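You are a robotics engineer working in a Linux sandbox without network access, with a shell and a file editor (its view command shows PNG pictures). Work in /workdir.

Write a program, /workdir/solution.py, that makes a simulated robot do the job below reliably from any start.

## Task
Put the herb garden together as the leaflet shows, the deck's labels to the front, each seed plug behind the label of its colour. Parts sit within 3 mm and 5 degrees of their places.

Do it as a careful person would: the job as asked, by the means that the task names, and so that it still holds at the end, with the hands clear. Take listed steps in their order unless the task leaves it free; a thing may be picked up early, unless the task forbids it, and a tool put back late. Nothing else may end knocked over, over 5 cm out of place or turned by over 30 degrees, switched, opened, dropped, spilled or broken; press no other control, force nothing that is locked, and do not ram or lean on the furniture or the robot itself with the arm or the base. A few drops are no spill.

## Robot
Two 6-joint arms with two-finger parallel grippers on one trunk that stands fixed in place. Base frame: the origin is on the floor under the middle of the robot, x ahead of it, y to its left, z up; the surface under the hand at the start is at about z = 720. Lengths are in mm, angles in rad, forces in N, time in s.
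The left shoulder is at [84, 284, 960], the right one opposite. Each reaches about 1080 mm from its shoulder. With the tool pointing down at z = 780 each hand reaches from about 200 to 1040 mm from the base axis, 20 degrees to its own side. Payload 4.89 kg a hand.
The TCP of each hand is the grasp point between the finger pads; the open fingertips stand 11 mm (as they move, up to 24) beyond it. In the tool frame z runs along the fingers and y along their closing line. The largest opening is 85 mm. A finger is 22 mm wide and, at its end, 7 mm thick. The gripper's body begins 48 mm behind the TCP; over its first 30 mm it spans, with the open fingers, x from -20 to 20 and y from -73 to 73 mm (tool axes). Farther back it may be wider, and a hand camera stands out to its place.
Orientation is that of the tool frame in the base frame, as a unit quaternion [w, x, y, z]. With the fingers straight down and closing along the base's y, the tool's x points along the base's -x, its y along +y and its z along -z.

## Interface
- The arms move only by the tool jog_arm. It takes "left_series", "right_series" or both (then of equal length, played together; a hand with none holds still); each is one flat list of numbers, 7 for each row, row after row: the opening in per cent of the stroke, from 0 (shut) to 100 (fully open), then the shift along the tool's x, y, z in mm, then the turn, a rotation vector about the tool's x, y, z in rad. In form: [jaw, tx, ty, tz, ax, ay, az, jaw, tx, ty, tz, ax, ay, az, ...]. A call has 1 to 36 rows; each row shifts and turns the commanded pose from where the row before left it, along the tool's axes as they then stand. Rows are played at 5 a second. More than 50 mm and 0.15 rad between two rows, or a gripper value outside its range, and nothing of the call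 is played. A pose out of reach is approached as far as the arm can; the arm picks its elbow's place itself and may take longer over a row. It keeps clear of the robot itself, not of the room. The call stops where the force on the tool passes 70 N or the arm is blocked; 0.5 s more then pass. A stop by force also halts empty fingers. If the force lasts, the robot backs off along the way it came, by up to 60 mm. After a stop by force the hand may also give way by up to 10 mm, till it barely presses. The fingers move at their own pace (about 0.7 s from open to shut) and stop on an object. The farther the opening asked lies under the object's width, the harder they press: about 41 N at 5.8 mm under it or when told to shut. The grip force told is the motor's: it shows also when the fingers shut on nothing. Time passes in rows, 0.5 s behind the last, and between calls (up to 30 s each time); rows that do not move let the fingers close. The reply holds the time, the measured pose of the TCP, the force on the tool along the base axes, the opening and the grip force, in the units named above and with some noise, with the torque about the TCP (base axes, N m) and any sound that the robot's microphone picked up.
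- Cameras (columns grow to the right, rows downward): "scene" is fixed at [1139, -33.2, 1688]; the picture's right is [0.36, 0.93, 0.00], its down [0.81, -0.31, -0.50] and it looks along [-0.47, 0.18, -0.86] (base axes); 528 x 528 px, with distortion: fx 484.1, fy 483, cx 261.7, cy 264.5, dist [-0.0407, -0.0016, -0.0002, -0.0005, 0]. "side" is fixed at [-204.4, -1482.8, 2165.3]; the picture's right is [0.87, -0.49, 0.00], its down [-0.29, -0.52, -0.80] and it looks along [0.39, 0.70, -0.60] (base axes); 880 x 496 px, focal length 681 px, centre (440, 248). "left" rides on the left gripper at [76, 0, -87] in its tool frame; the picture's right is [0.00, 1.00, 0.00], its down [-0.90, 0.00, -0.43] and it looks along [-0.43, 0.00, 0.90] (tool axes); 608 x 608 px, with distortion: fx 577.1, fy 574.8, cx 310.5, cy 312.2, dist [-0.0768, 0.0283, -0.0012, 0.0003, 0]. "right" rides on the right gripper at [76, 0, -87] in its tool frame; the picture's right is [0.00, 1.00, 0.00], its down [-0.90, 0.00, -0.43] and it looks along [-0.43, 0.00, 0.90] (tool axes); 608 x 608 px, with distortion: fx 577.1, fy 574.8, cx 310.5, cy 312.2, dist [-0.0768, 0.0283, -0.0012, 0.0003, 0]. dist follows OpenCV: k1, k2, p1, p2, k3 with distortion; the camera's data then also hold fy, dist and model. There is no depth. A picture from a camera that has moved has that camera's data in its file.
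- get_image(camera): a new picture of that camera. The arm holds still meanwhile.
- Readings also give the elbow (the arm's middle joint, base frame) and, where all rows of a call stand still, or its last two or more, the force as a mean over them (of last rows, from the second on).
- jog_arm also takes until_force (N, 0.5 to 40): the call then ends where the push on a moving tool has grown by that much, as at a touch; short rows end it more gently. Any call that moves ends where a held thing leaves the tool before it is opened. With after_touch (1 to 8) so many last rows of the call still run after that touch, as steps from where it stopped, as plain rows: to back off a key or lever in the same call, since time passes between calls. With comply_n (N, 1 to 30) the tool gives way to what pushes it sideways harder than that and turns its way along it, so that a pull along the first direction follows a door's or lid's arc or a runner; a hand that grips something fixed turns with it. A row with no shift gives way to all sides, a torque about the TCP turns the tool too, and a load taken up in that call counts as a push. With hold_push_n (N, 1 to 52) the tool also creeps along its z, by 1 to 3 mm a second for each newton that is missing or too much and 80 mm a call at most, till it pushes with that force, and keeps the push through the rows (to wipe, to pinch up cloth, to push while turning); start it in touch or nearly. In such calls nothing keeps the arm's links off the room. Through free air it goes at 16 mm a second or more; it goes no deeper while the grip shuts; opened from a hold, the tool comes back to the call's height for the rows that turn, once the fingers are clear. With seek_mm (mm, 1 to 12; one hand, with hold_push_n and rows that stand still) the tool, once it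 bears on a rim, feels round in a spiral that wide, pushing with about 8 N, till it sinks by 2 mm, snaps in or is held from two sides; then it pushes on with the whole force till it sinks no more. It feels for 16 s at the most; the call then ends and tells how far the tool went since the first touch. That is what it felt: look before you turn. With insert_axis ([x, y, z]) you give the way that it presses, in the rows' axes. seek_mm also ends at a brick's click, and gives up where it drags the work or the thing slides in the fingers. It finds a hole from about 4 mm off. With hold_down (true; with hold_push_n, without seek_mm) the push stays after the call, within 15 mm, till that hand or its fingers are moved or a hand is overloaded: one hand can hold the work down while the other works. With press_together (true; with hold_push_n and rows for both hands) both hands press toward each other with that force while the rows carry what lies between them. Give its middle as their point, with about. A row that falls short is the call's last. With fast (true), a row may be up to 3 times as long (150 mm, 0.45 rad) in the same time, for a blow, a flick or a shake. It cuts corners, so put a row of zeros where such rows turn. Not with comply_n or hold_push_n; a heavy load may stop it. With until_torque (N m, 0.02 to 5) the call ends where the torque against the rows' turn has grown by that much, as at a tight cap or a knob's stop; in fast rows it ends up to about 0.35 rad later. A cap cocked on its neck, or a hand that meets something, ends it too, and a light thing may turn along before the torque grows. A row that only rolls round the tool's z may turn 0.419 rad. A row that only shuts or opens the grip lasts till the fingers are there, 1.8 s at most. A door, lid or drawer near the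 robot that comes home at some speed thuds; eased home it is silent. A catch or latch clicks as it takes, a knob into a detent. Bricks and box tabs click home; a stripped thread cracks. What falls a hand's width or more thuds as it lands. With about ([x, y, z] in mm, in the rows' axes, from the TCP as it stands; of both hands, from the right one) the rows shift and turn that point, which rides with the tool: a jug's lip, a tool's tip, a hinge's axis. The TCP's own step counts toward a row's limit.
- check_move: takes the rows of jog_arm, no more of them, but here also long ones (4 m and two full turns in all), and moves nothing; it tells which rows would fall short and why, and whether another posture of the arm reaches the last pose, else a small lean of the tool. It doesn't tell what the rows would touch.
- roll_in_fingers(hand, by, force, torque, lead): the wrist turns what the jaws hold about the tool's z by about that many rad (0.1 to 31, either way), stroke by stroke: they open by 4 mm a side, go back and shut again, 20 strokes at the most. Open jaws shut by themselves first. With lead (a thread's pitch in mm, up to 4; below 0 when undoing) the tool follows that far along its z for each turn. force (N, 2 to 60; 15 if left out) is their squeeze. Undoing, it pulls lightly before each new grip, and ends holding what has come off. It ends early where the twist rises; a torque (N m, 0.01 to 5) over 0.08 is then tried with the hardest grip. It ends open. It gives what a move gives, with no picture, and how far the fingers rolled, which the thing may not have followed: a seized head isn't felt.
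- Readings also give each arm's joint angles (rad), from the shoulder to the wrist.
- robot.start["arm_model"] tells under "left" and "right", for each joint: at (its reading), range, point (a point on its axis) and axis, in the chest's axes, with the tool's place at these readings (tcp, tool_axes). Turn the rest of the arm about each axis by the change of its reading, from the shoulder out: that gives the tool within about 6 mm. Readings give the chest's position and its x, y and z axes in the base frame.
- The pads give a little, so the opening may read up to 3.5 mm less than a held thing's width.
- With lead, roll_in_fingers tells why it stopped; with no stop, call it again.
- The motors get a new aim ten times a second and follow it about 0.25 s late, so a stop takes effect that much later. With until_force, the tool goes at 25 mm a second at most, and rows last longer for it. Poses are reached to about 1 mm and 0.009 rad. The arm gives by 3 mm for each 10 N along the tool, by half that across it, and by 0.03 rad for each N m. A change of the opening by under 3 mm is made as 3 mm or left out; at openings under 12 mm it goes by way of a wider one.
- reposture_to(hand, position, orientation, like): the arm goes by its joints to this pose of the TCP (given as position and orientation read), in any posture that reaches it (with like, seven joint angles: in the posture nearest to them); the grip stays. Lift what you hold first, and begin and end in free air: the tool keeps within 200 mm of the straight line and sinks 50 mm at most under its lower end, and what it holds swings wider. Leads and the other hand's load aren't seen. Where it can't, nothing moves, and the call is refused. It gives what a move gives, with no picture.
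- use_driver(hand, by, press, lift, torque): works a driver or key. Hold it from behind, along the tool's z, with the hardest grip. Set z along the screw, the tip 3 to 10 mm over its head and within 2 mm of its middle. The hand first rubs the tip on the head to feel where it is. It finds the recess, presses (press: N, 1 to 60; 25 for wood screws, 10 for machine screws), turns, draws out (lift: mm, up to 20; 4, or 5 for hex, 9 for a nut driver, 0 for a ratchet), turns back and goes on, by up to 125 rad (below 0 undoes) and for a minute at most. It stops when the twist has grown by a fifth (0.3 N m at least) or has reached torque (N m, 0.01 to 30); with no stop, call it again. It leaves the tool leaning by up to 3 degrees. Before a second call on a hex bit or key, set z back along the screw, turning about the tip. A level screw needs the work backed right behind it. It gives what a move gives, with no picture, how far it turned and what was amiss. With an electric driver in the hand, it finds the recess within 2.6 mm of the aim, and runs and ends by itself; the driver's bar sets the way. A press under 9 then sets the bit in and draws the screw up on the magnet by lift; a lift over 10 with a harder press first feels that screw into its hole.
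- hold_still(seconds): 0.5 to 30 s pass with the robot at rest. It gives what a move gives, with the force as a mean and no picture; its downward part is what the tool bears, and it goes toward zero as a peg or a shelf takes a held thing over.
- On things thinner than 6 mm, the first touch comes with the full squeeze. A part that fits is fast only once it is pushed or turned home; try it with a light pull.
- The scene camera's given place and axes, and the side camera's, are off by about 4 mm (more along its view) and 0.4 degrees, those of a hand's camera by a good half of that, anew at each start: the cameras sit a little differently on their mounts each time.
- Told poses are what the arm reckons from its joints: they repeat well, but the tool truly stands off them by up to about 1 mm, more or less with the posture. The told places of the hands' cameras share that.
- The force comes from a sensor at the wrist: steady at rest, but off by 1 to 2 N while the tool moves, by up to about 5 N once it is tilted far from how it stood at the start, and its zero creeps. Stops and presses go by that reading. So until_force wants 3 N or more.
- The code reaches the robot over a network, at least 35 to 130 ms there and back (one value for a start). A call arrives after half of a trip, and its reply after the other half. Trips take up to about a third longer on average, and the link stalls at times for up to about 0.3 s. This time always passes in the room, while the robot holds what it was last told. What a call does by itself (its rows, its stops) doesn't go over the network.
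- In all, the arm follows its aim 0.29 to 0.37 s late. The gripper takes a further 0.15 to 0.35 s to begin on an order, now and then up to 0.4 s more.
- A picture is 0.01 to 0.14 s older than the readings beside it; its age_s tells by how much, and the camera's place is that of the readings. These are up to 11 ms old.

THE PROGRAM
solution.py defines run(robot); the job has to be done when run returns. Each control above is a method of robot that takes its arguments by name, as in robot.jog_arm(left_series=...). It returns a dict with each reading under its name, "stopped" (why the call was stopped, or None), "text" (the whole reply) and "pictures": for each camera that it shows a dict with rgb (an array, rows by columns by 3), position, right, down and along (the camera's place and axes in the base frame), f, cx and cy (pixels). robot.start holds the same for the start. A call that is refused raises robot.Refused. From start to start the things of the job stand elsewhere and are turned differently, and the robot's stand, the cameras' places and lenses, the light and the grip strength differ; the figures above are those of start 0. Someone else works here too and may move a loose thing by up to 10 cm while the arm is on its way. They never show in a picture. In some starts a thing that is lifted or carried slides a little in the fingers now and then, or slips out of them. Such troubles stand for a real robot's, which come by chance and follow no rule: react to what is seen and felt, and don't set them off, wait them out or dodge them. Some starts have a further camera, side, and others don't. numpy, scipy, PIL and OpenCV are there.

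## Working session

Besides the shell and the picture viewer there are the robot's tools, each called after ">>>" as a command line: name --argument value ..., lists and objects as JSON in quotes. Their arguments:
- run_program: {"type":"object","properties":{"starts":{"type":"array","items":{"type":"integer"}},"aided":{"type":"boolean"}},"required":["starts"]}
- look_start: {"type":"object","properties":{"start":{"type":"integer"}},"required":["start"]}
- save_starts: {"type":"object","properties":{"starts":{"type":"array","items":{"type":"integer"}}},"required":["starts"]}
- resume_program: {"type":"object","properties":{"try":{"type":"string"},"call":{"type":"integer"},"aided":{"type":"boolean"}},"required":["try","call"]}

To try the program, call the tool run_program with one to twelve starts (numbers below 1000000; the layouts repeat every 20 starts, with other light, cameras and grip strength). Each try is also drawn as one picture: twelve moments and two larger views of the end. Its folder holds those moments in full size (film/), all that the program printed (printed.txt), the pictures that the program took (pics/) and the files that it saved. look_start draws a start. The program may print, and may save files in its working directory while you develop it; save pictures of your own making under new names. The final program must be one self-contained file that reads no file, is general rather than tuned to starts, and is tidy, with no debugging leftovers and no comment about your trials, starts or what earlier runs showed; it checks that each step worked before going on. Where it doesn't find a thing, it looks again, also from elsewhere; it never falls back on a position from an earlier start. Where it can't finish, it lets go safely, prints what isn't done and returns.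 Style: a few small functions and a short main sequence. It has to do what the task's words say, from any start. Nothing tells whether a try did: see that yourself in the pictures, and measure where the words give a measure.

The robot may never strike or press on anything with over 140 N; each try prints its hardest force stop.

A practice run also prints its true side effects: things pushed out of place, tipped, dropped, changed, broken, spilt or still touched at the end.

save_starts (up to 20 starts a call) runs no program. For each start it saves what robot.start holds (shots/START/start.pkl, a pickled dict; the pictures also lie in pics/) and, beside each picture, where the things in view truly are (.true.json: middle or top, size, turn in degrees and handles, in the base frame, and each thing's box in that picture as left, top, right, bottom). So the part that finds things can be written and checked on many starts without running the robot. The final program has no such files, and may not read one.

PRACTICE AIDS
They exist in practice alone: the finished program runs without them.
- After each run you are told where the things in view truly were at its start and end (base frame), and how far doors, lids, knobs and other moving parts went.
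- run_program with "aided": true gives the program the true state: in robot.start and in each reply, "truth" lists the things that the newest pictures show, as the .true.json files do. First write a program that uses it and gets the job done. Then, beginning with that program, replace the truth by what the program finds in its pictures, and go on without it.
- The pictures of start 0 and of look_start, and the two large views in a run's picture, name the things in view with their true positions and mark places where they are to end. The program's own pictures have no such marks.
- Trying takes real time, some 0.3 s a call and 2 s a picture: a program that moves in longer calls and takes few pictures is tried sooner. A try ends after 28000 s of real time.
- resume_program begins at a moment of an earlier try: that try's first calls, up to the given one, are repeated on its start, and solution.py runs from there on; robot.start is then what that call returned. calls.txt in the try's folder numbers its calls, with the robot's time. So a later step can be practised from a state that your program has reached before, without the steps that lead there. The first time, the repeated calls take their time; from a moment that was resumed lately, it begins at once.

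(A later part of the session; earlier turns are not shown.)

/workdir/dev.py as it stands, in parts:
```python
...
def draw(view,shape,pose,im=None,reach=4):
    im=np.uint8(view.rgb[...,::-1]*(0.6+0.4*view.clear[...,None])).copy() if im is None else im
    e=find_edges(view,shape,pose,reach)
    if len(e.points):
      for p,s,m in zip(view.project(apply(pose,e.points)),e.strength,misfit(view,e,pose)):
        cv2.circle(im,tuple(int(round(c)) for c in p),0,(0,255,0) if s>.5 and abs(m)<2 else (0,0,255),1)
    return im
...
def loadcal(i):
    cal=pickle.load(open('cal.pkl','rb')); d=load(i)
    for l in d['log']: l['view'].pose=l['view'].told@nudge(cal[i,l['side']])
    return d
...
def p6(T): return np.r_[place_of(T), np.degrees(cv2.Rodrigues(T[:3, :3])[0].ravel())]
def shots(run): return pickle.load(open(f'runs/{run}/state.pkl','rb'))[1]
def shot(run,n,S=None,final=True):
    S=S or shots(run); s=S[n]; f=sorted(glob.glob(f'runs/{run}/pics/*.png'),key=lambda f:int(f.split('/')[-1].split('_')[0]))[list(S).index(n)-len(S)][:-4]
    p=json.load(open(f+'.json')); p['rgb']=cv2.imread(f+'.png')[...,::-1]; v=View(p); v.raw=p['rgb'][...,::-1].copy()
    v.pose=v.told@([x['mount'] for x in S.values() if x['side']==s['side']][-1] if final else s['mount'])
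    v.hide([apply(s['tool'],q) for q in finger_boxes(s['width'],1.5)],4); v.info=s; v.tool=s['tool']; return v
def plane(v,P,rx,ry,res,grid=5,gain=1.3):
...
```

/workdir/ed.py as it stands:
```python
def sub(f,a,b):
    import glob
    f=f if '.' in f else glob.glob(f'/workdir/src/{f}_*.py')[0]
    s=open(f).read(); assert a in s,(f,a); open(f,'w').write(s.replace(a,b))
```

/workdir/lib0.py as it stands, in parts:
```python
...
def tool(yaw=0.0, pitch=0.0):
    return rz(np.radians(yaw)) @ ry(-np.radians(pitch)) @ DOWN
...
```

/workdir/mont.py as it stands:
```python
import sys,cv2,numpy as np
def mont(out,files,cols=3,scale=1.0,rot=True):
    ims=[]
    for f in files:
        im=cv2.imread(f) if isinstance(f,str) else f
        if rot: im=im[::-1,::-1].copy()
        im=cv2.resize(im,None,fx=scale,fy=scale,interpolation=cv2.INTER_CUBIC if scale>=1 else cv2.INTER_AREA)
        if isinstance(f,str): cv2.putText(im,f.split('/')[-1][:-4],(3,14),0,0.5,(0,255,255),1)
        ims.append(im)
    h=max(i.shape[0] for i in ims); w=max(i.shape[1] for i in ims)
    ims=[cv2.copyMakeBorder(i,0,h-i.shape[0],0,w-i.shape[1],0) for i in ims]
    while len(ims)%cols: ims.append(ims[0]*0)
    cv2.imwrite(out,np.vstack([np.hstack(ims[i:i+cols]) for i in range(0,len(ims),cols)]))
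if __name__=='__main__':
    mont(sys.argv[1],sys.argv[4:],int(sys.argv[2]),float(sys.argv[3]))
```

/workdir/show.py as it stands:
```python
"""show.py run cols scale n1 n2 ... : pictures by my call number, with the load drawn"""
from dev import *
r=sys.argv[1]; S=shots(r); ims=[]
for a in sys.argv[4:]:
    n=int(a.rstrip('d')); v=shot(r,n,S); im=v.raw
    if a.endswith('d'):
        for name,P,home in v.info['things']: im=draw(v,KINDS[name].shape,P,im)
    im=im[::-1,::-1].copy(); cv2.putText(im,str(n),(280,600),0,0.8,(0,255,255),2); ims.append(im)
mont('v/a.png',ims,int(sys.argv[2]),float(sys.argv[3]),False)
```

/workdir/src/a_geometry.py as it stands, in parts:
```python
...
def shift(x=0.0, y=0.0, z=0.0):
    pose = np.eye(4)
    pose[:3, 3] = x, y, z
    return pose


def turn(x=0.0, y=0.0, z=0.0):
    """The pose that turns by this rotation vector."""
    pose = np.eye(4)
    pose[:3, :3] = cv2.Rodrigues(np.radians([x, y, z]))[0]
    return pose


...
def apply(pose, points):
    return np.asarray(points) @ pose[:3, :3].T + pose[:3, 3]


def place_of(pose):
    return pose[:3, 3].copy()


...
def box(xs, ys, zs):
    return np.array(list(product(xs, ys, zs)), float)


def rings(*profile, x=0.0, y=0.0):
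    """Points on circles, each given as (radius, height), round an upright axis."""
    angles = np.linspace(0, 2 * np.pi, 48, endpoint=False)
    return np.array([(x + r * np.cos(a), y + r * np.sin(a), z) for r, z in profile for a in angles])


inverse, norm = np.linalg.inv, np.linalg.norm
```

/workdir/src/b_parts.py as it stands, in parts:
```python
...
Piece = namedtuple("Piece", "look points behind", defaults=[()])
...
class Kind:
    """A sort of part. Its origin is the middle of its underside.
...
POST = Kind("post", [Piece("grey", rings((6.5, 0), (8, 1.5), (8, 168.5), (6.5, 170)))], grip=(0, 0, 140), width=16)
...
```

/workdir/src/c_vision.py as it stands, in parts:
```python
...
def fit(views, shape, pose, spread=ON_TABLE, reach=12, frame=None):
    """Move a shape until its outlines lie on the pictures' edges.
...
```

```bash
cd /workdir && cat runs/014_start0/log.txt; python3 -c "
from dev import *
print(list(shots('014_start0')))"; python3 show.py 014_start0 4 0.5 $(python3 -c "
from dev import *
print(*list(shots('014_start0')))")
```

```text
[216 398s] labels [ 1.88 1.87 0. 0. 0. -0. ] 0.99 1037
[216 398s] plan lamp 10.58 -90.06 0
[218 401s] close lamp [ 0.78 0.62 0. -0. 0. 0.25] 1.0 198
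[218 401s] plan lamp 10.59 -89.81 0
[220 406s] sink 15 [ 0.71 0.15 0.1 -0.08 0.41 0.19] [ 1.2 1.1 -0.3] None
[221 408s] sink 0 [-0.29 -0.15 -0.4 0.24 -0.08 0.19] [ 0.5 1.3 -0.3] None
[223 411s] lifted (50.0, array([ 0.4, 1.5, -0.3])) 50.0 [ 0.5 1.5 -3.1] [-0.19 0.06 -0.02] [ 0.3 0.34 24.9 180. 0.47 0.51]
[224 411s] inhand [-1.42 -0.8 1.24 -0. -0.23 0. ] 1.0 123
[226 414s] inhand [-1.58 -0.7 1.38 -0. -0.21 0. ] 1.0 123
[227 417s] sink 10 [-0.2 0.06 0.4 0.01 0.32 0.45] [ 0.2 0.6 -2.1] None
[228 418s] sink 4 [ 0.47 -0.86 -0.6 0.01 0.16 -0.03] [ 0.7 0.9 -2.1] None
[229 418s] SNAP lamp over
[230 422s] enter True [ -0.18 0.18 -12.6 0.08 0.41 0.03] [ 0.3 0.9 -1.8] [-0.11 0.04 0.01]
[232 423s] push None [ -0.56 -0.5 -12.4 -0.08 0.4 0.03] [0.1 1.3 7.4] [-0.15 0.11 0. ]
[233 423s] inhand [-1.28 -0.67 1.25 0. -0.32 -0. ] 1.0 123
[233 423s] SNAP lamp pushed
[239 434s] SNAP lamp
[206, 208, 210, 212, 214, 216, 218, 224, 226, 229, 231, 233, 235, 239]
```

View /workdir/v/a.png

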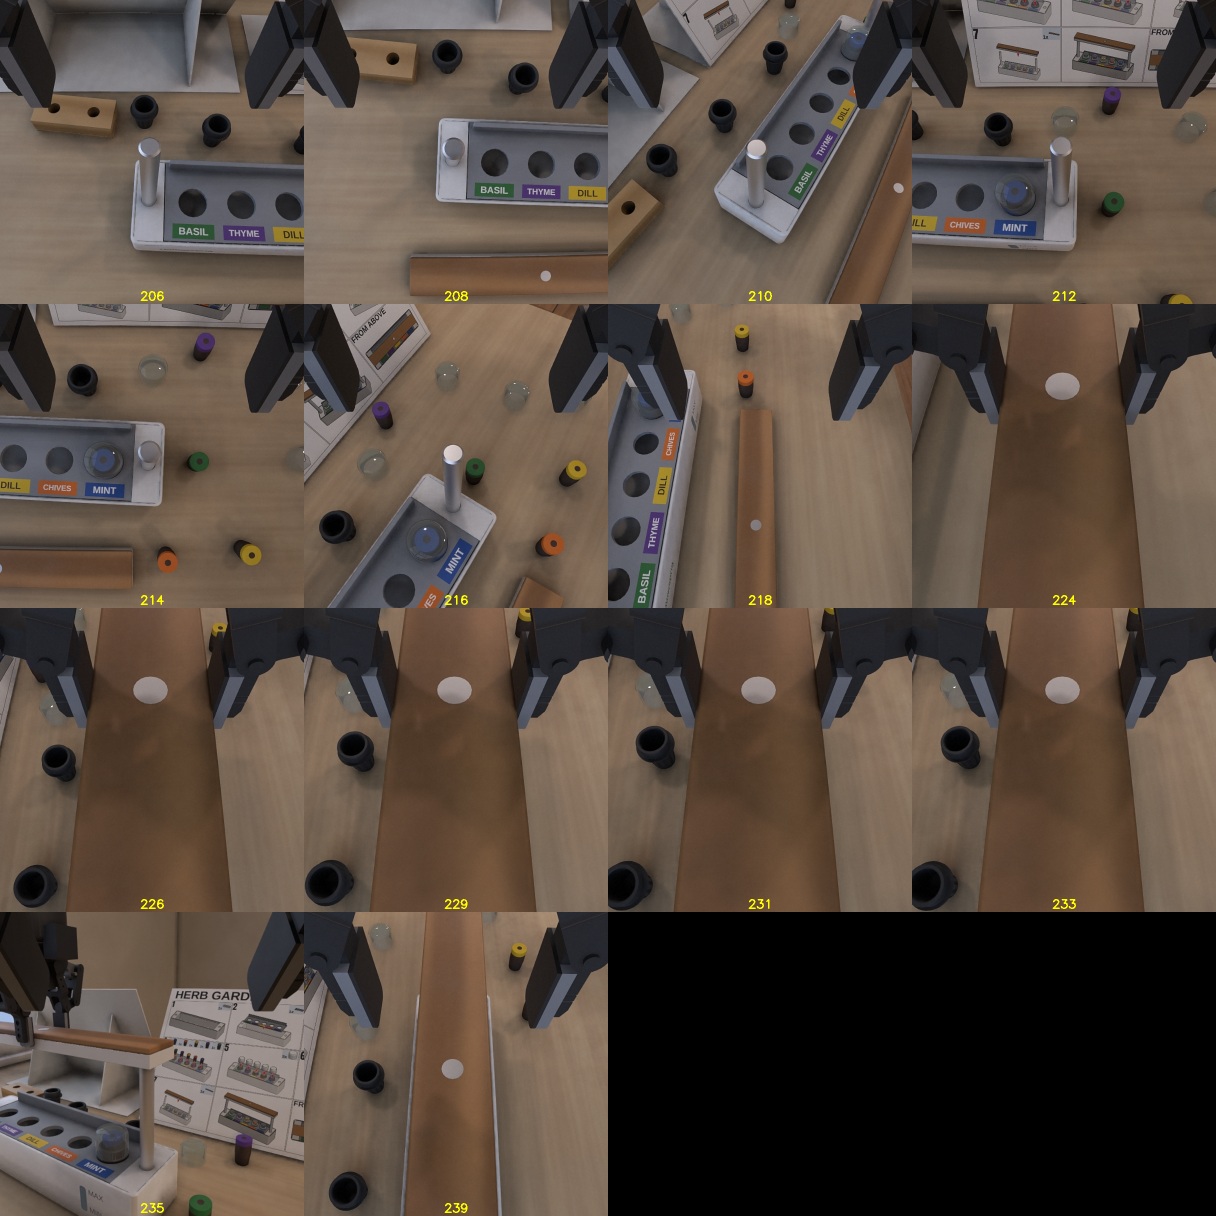

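```bash
cd /workdir && python3 - <<'E'
from dev import *
ims=[]
for i in range(10):
    d=loadcal(i); t=[x for x in d['truth'] if 'tank' in x['name']][0]
    if i==0: print(t)
    P=shift(*t['middle'][:2],720)@turn(z=[v for k,v in t.items() if 'turn' in k][0])
    v=[l for l in d['log'] if l['tag']=='front'][0]; V=v['view']; V.raw=v['pic']['rgb'][...,::-1].copy()
    ims.append(plane(V,P@shift(y=-50)@turn(x=90),(-180,180),(0,70),0.6,20))
mont('v/a.png',ims,2,1,False)
E
```

```text
{'name': 'herb garden tank', 'centre': [677.0, 182.0, 755.0], 'size': [360.0, 100.0, 70.0], 'yaw': -92.0, 'tilt': 0, 'foot_top_z': [720.0, 790.0]}Traceback (most recent call last):
  File "<stdin>", line 6, in <module>
KeyError: 'middle'
```

View /workdir/v/a.png

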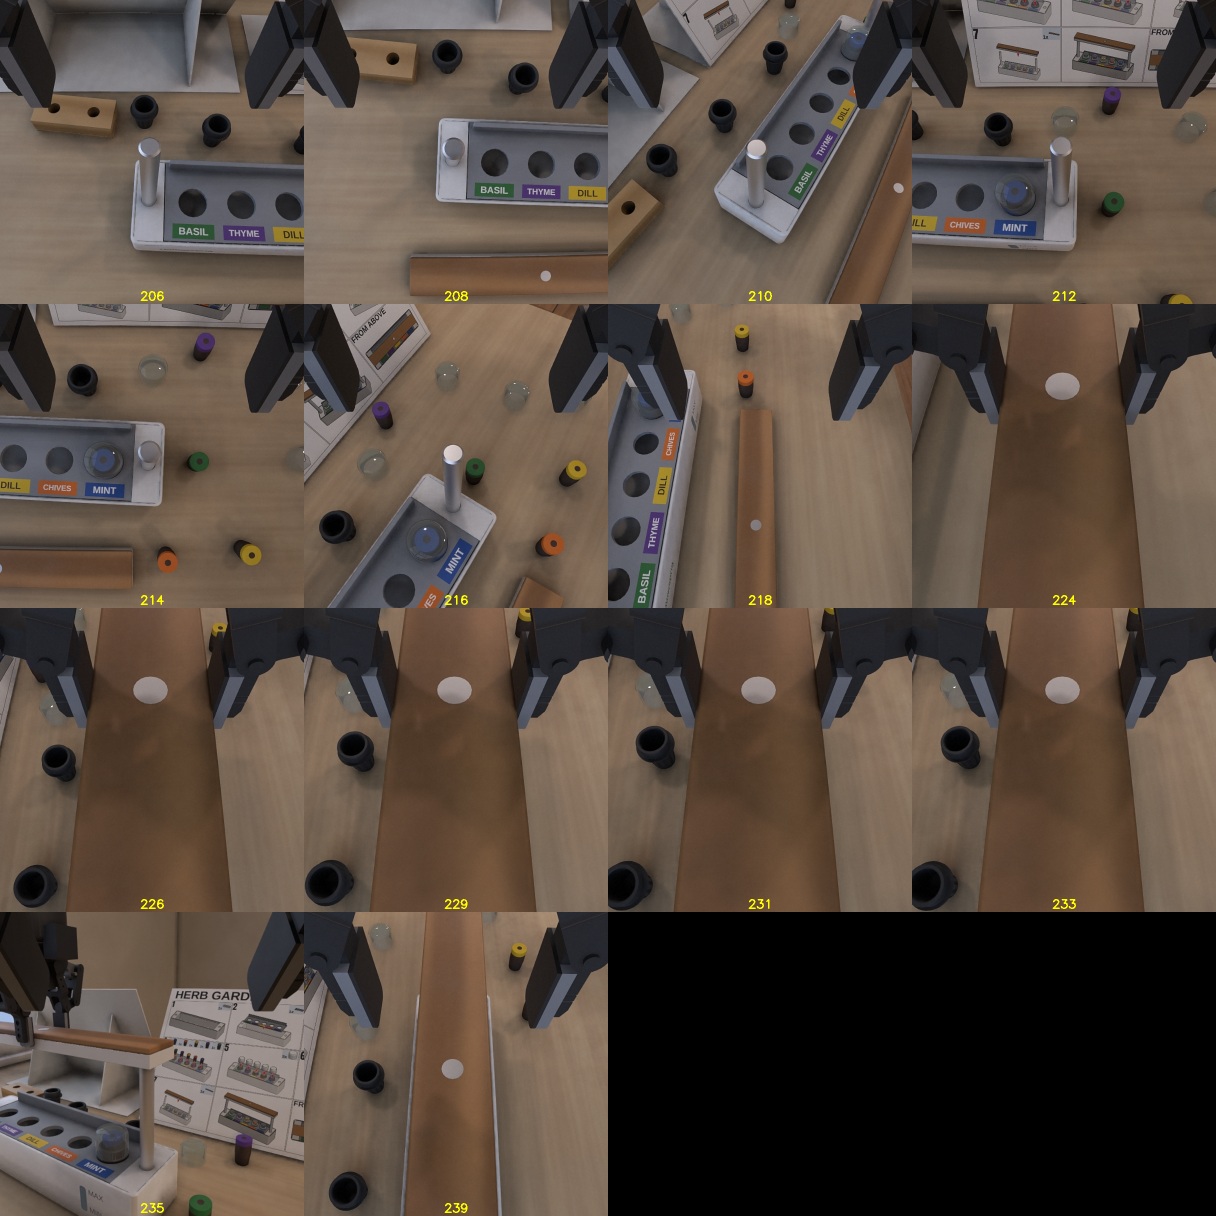

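>>> look_start --start 12

```text
clock: 0.0
left_position: [555.2, 261.0, 1046.6]
left_orientation: [0.0, 0.0, 1.0, 0.0]
left_wrist_force: [0.0, 0.0, 0.0]
left_torque: [0.0, 0.0, 0.0]
left_width: 85.2
left_grasp_force: 0.1
left_joint angles: [0.051, 0.052, 0.0, 1.766, 1.819, 1.571, 0.051]
left_elbow: [82.1, 412.0, 1383.9]
right_position: [509.6, -231.7, 1062.3]
right_orientation: [0.0, -0.001, 1.0, 0.0]
right_wrist_force: [0.0, 0.0, 0.0]
right_torque: [0.0, 0.0, 0.0]
right_width: 85.2
right_grasp_force: 0.0
right_joint angles: [0.117, -0.035, 0.0, 1.813, 1.777, 1.571, 0.117]
right_elbow: [44.0, -415.1, 1384.9]
chest position: [-0.0, 0.0, 960.1]
chest axes: [[1.0, 0.0, 0.0], [0.0, 1.0, 0.0], [0.0, 0.0, 1.0]]
pictures: runs/015_start12/pics/000_scene.png, runs/015_start12/pics/000_right.png, runs/015_start12/pics/000_left.png, runs/015_start12/pics/000_side.png
```

```bash
cd /workdir && python3 - <<'E'
from dev import *
ims=[]
for i in range(10):
    d=loadcal(i); t=[x for x in d['truth'] if 'tank' in x['name']][0]
    P=shift(*t['centre'][:2],720)@turn(z=t['yaw'])
    v=[l for l in d['log'] if l['tag']=='front'][0]; V=v['view']; V.raw=v['pic']['rgb'][...,::-1].copy()
    ims.append(plane(V,P@shift(y=-50)@turn(x=90),(-180,180),(0,70),0.6,20))
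mont('v/a.png',ims,2,1,False)
E
```

```text
(no output)
```

View /workdir/v/a.png

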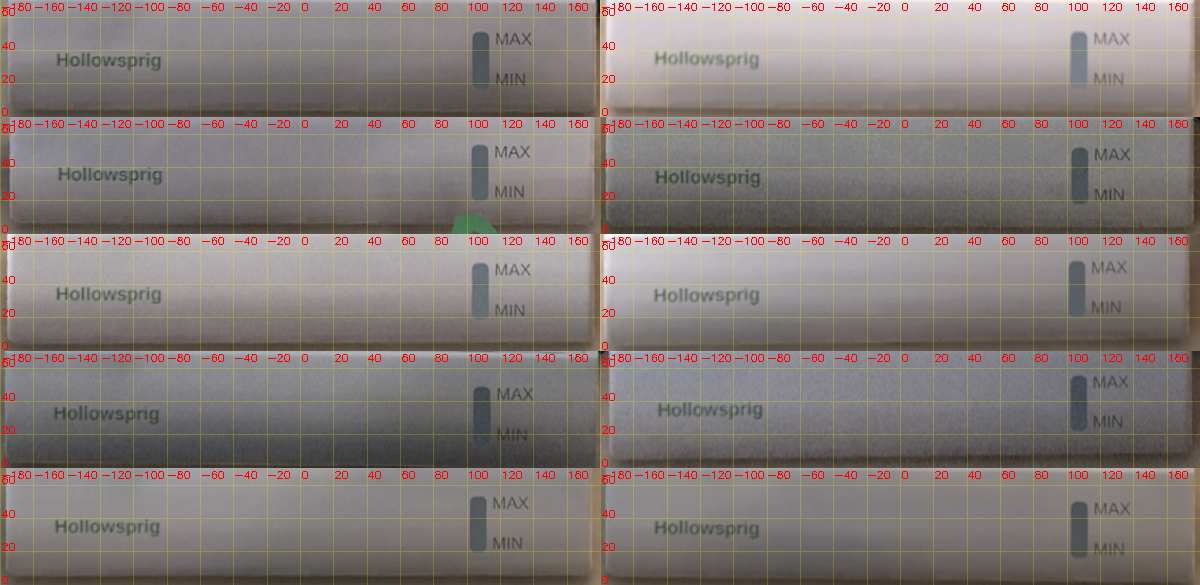

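View /workdir/runs/015_start12/pics/000_scene.png

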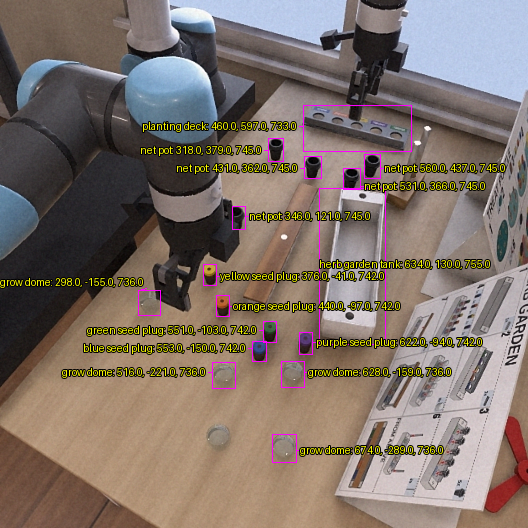

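```bash
cd /workdir && python3 - <<'E'
from ed import sub
sub('b','''LOOKS = {"dark": (0, 0, -1.7), "light": (0, 0, 2.5), "grey": (-3, -3, 0), "warm": (3, 3, 0), "clear": (-11, 0, 0)}''',
'''LOOKS = {"dark": (0, 0, -1.7), "grey": (-3, -3, 0), "warm": (3, 3, 0), "clear": (-11, 0, 0), "shiny": (-2, -2, 2.5)}''')
sub('b','''POST = Kind("post", [Piece("grey", rings((6.5, 0), (8, 1.5), (8, 168.5), (6.5, 170)))], grip=(0, 0, 140), width=16)''',
'''POST = Kind("post", [Piece("shiny", rings((8, 168.7), (6.8, 170))),
                     Piece("shiny", rings((6.8, 0), (8, 1.3), (8, 168.7)), [0])], grip=(0, 0, 140), width=16)''')
sub('b','''LABELS = [''','''GAUGE = [Piece("dark", box((104, 113.5), (-50,), (18, 52)))]
LABELS = [''')
sub('b','rings((20.3, 36.5), (20.3, 39))','rings((20.3, 34.5), (20.3, 38.5))')
sub('b','rings((17.5, 39), (17.5, 49)','rings((17.5, 38.5), (17.5, 49)')
sub('b','(16, 30), (16, 36.5))','(16, 30), (16, 34.5))')
sub('b','SOCKETS = (-162, 162)\n\n\n\n','SOCKETS = (-162, 162)\n\n\n')
sub('c','''        before, here, after''','''        step = abs(step) if piece.look == "shiny" else step
        before, here, after''')
E
python3 - <<'E'
from dev import *
for i in range(10):
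    d=loadcal(i); t=[x for x in d['truth'] if 'tank' in x['name']][0]
    P=shift(*t['centre'][:2],720)@turn(z=t['yaw'])
    V=[l for l in d['log'] if l['tag']=='front'][0]['view']
    print([round(fit([V],GAUGE,P@shift(x),(2,2,0,0,0,0),6).score,2) for x in (0,-60,-120,-150)],end=' ')
print()
ims=[]
S=shots('013_start0')
for n in (169,171,174,190,192,195):
    v=shot('013_start0',n,S); P=v.tool@v.info['hold']
    f=fit([v],POST.shape,P,(3,1,3,.5,3,0),16,v.tool@shift(z=15)); print(n,p6(inverse(v.tool)@f.pose@inverse(v.info['hold'])),'bottom',apply(inverse(v.tool),place_of(f.pose))-place_of(v.info['hold']),round(f.score,2)); ims.append(draw(v,POST.shape,f.pose)[::-1,::-1][60:460,200:400])
for n in (163,184):
    v=shot('013_start0',n,S); P=[p for nm,p,h in v.info['things'] if nm=='post'][n==184]
    f=fit([v],POST.shape,P,(5,5,0,0,0,0),16); print(n,p6(inverse(P)@f.pose),round(f.score,2));ims.append(draw(v,POST.shape,f.pose)[::-1,::-1][160:560,200:400])
S=shots('014_start0'); T=S[218]['things'][0][1]
for n in (206,208,210,212,214,216):
    v=shot('014_start0',n,S); P=T@shift(-162 if n<212 else 162,0,38.5)
    f=fit([v],POST.shape,P,(5,5,0,0,0,0),16); print(n,p6(inverse(P)@f.pose),round(f.score,2), 'off',round(fit([v],POST.shape,P@shift(-40*np.sign(n-211)),(5,5,0,0,0,0),16).score,2));ims.append(draw(v,POST.shape,f.pose)[::-1,::-1][160:560,200:400])
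mont('v/a.png',ims,7,0.9,False)
E
```

```text
[np.float64(0.83), 0.0, 0.0, 0.0] [np.float64(0.77), 0.0, 0.0, 0.0] [np.float64(0.93), 0.0, 0.0, 0.0] [np.float64(0.97), 0.0, 0.0, 0.0] [np.float64(0.8), 0.0, 0.0, 0.0] [np.float64(0.8), 0.0, 0.0, 0.0] [np.float64(0.76), 0.0, 0.0, 0.0] [np.float64(0.93), 0.0, 0.0, 0.0] [np.float64(0.93), 0.0, 0.0, 0.0] [np.float64(0.96), 0.0, 0.0, 0.0] 
169 [-0.65 -0.89  0.41 -0.57  0.02  0.  ] bottom [-0.59  0.73  0.41] 0.64
171 [-0.92 -1.18  0.45 -0.59 -0.04  0.  ] bottom [-1.05  0.5   0.45] 0.95
174 [-0.74 -0.84  0.14 -0.38 -0.08  0.  ] bottom [-0.97  0.25  0.14] 0.95
190 [-0.3  -0.67 -0.2  -0.41  0.06  0.  ] bottom [-0.14  0.51 -0.19] 0.87
192 [-0.8  -0.71  0.38 -0.32  0.04  0.  ] bottom [-0.69  0.21  0.38] 0.97
195 [-0.81 -0.36  0.15 -0.41  0.33 -0.  ] bottom [0.13 0.83 0.16] 0.94
163 [ 0.63 -0.45  0.    0.    0.    0.  ] 0.87
184 [ 0.71 -0.55  0.    0.    0.    0.  ] 0.86
206 [-0.89 -0.96  0.    0.    0.    0.  ] 0.83 off 0.2
208 [-0.96 -0.85  0.    0.    0.    0.  ] 0.92 off 0.24
210 [-0.53 -1.16  0.    0.    0.    0.  ] 0.76 off 0.27
212 [-1.16 -0.45  0.    0.    0.    0.  ] 0.81 off 0.3
214 [-0.66 -0.56  0.    0.    0.    0.  ] 0.95 off 0.41
216 [-0.57 -0.56  0.    0.    0.    0.  ] 0.71 off 0.32
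```

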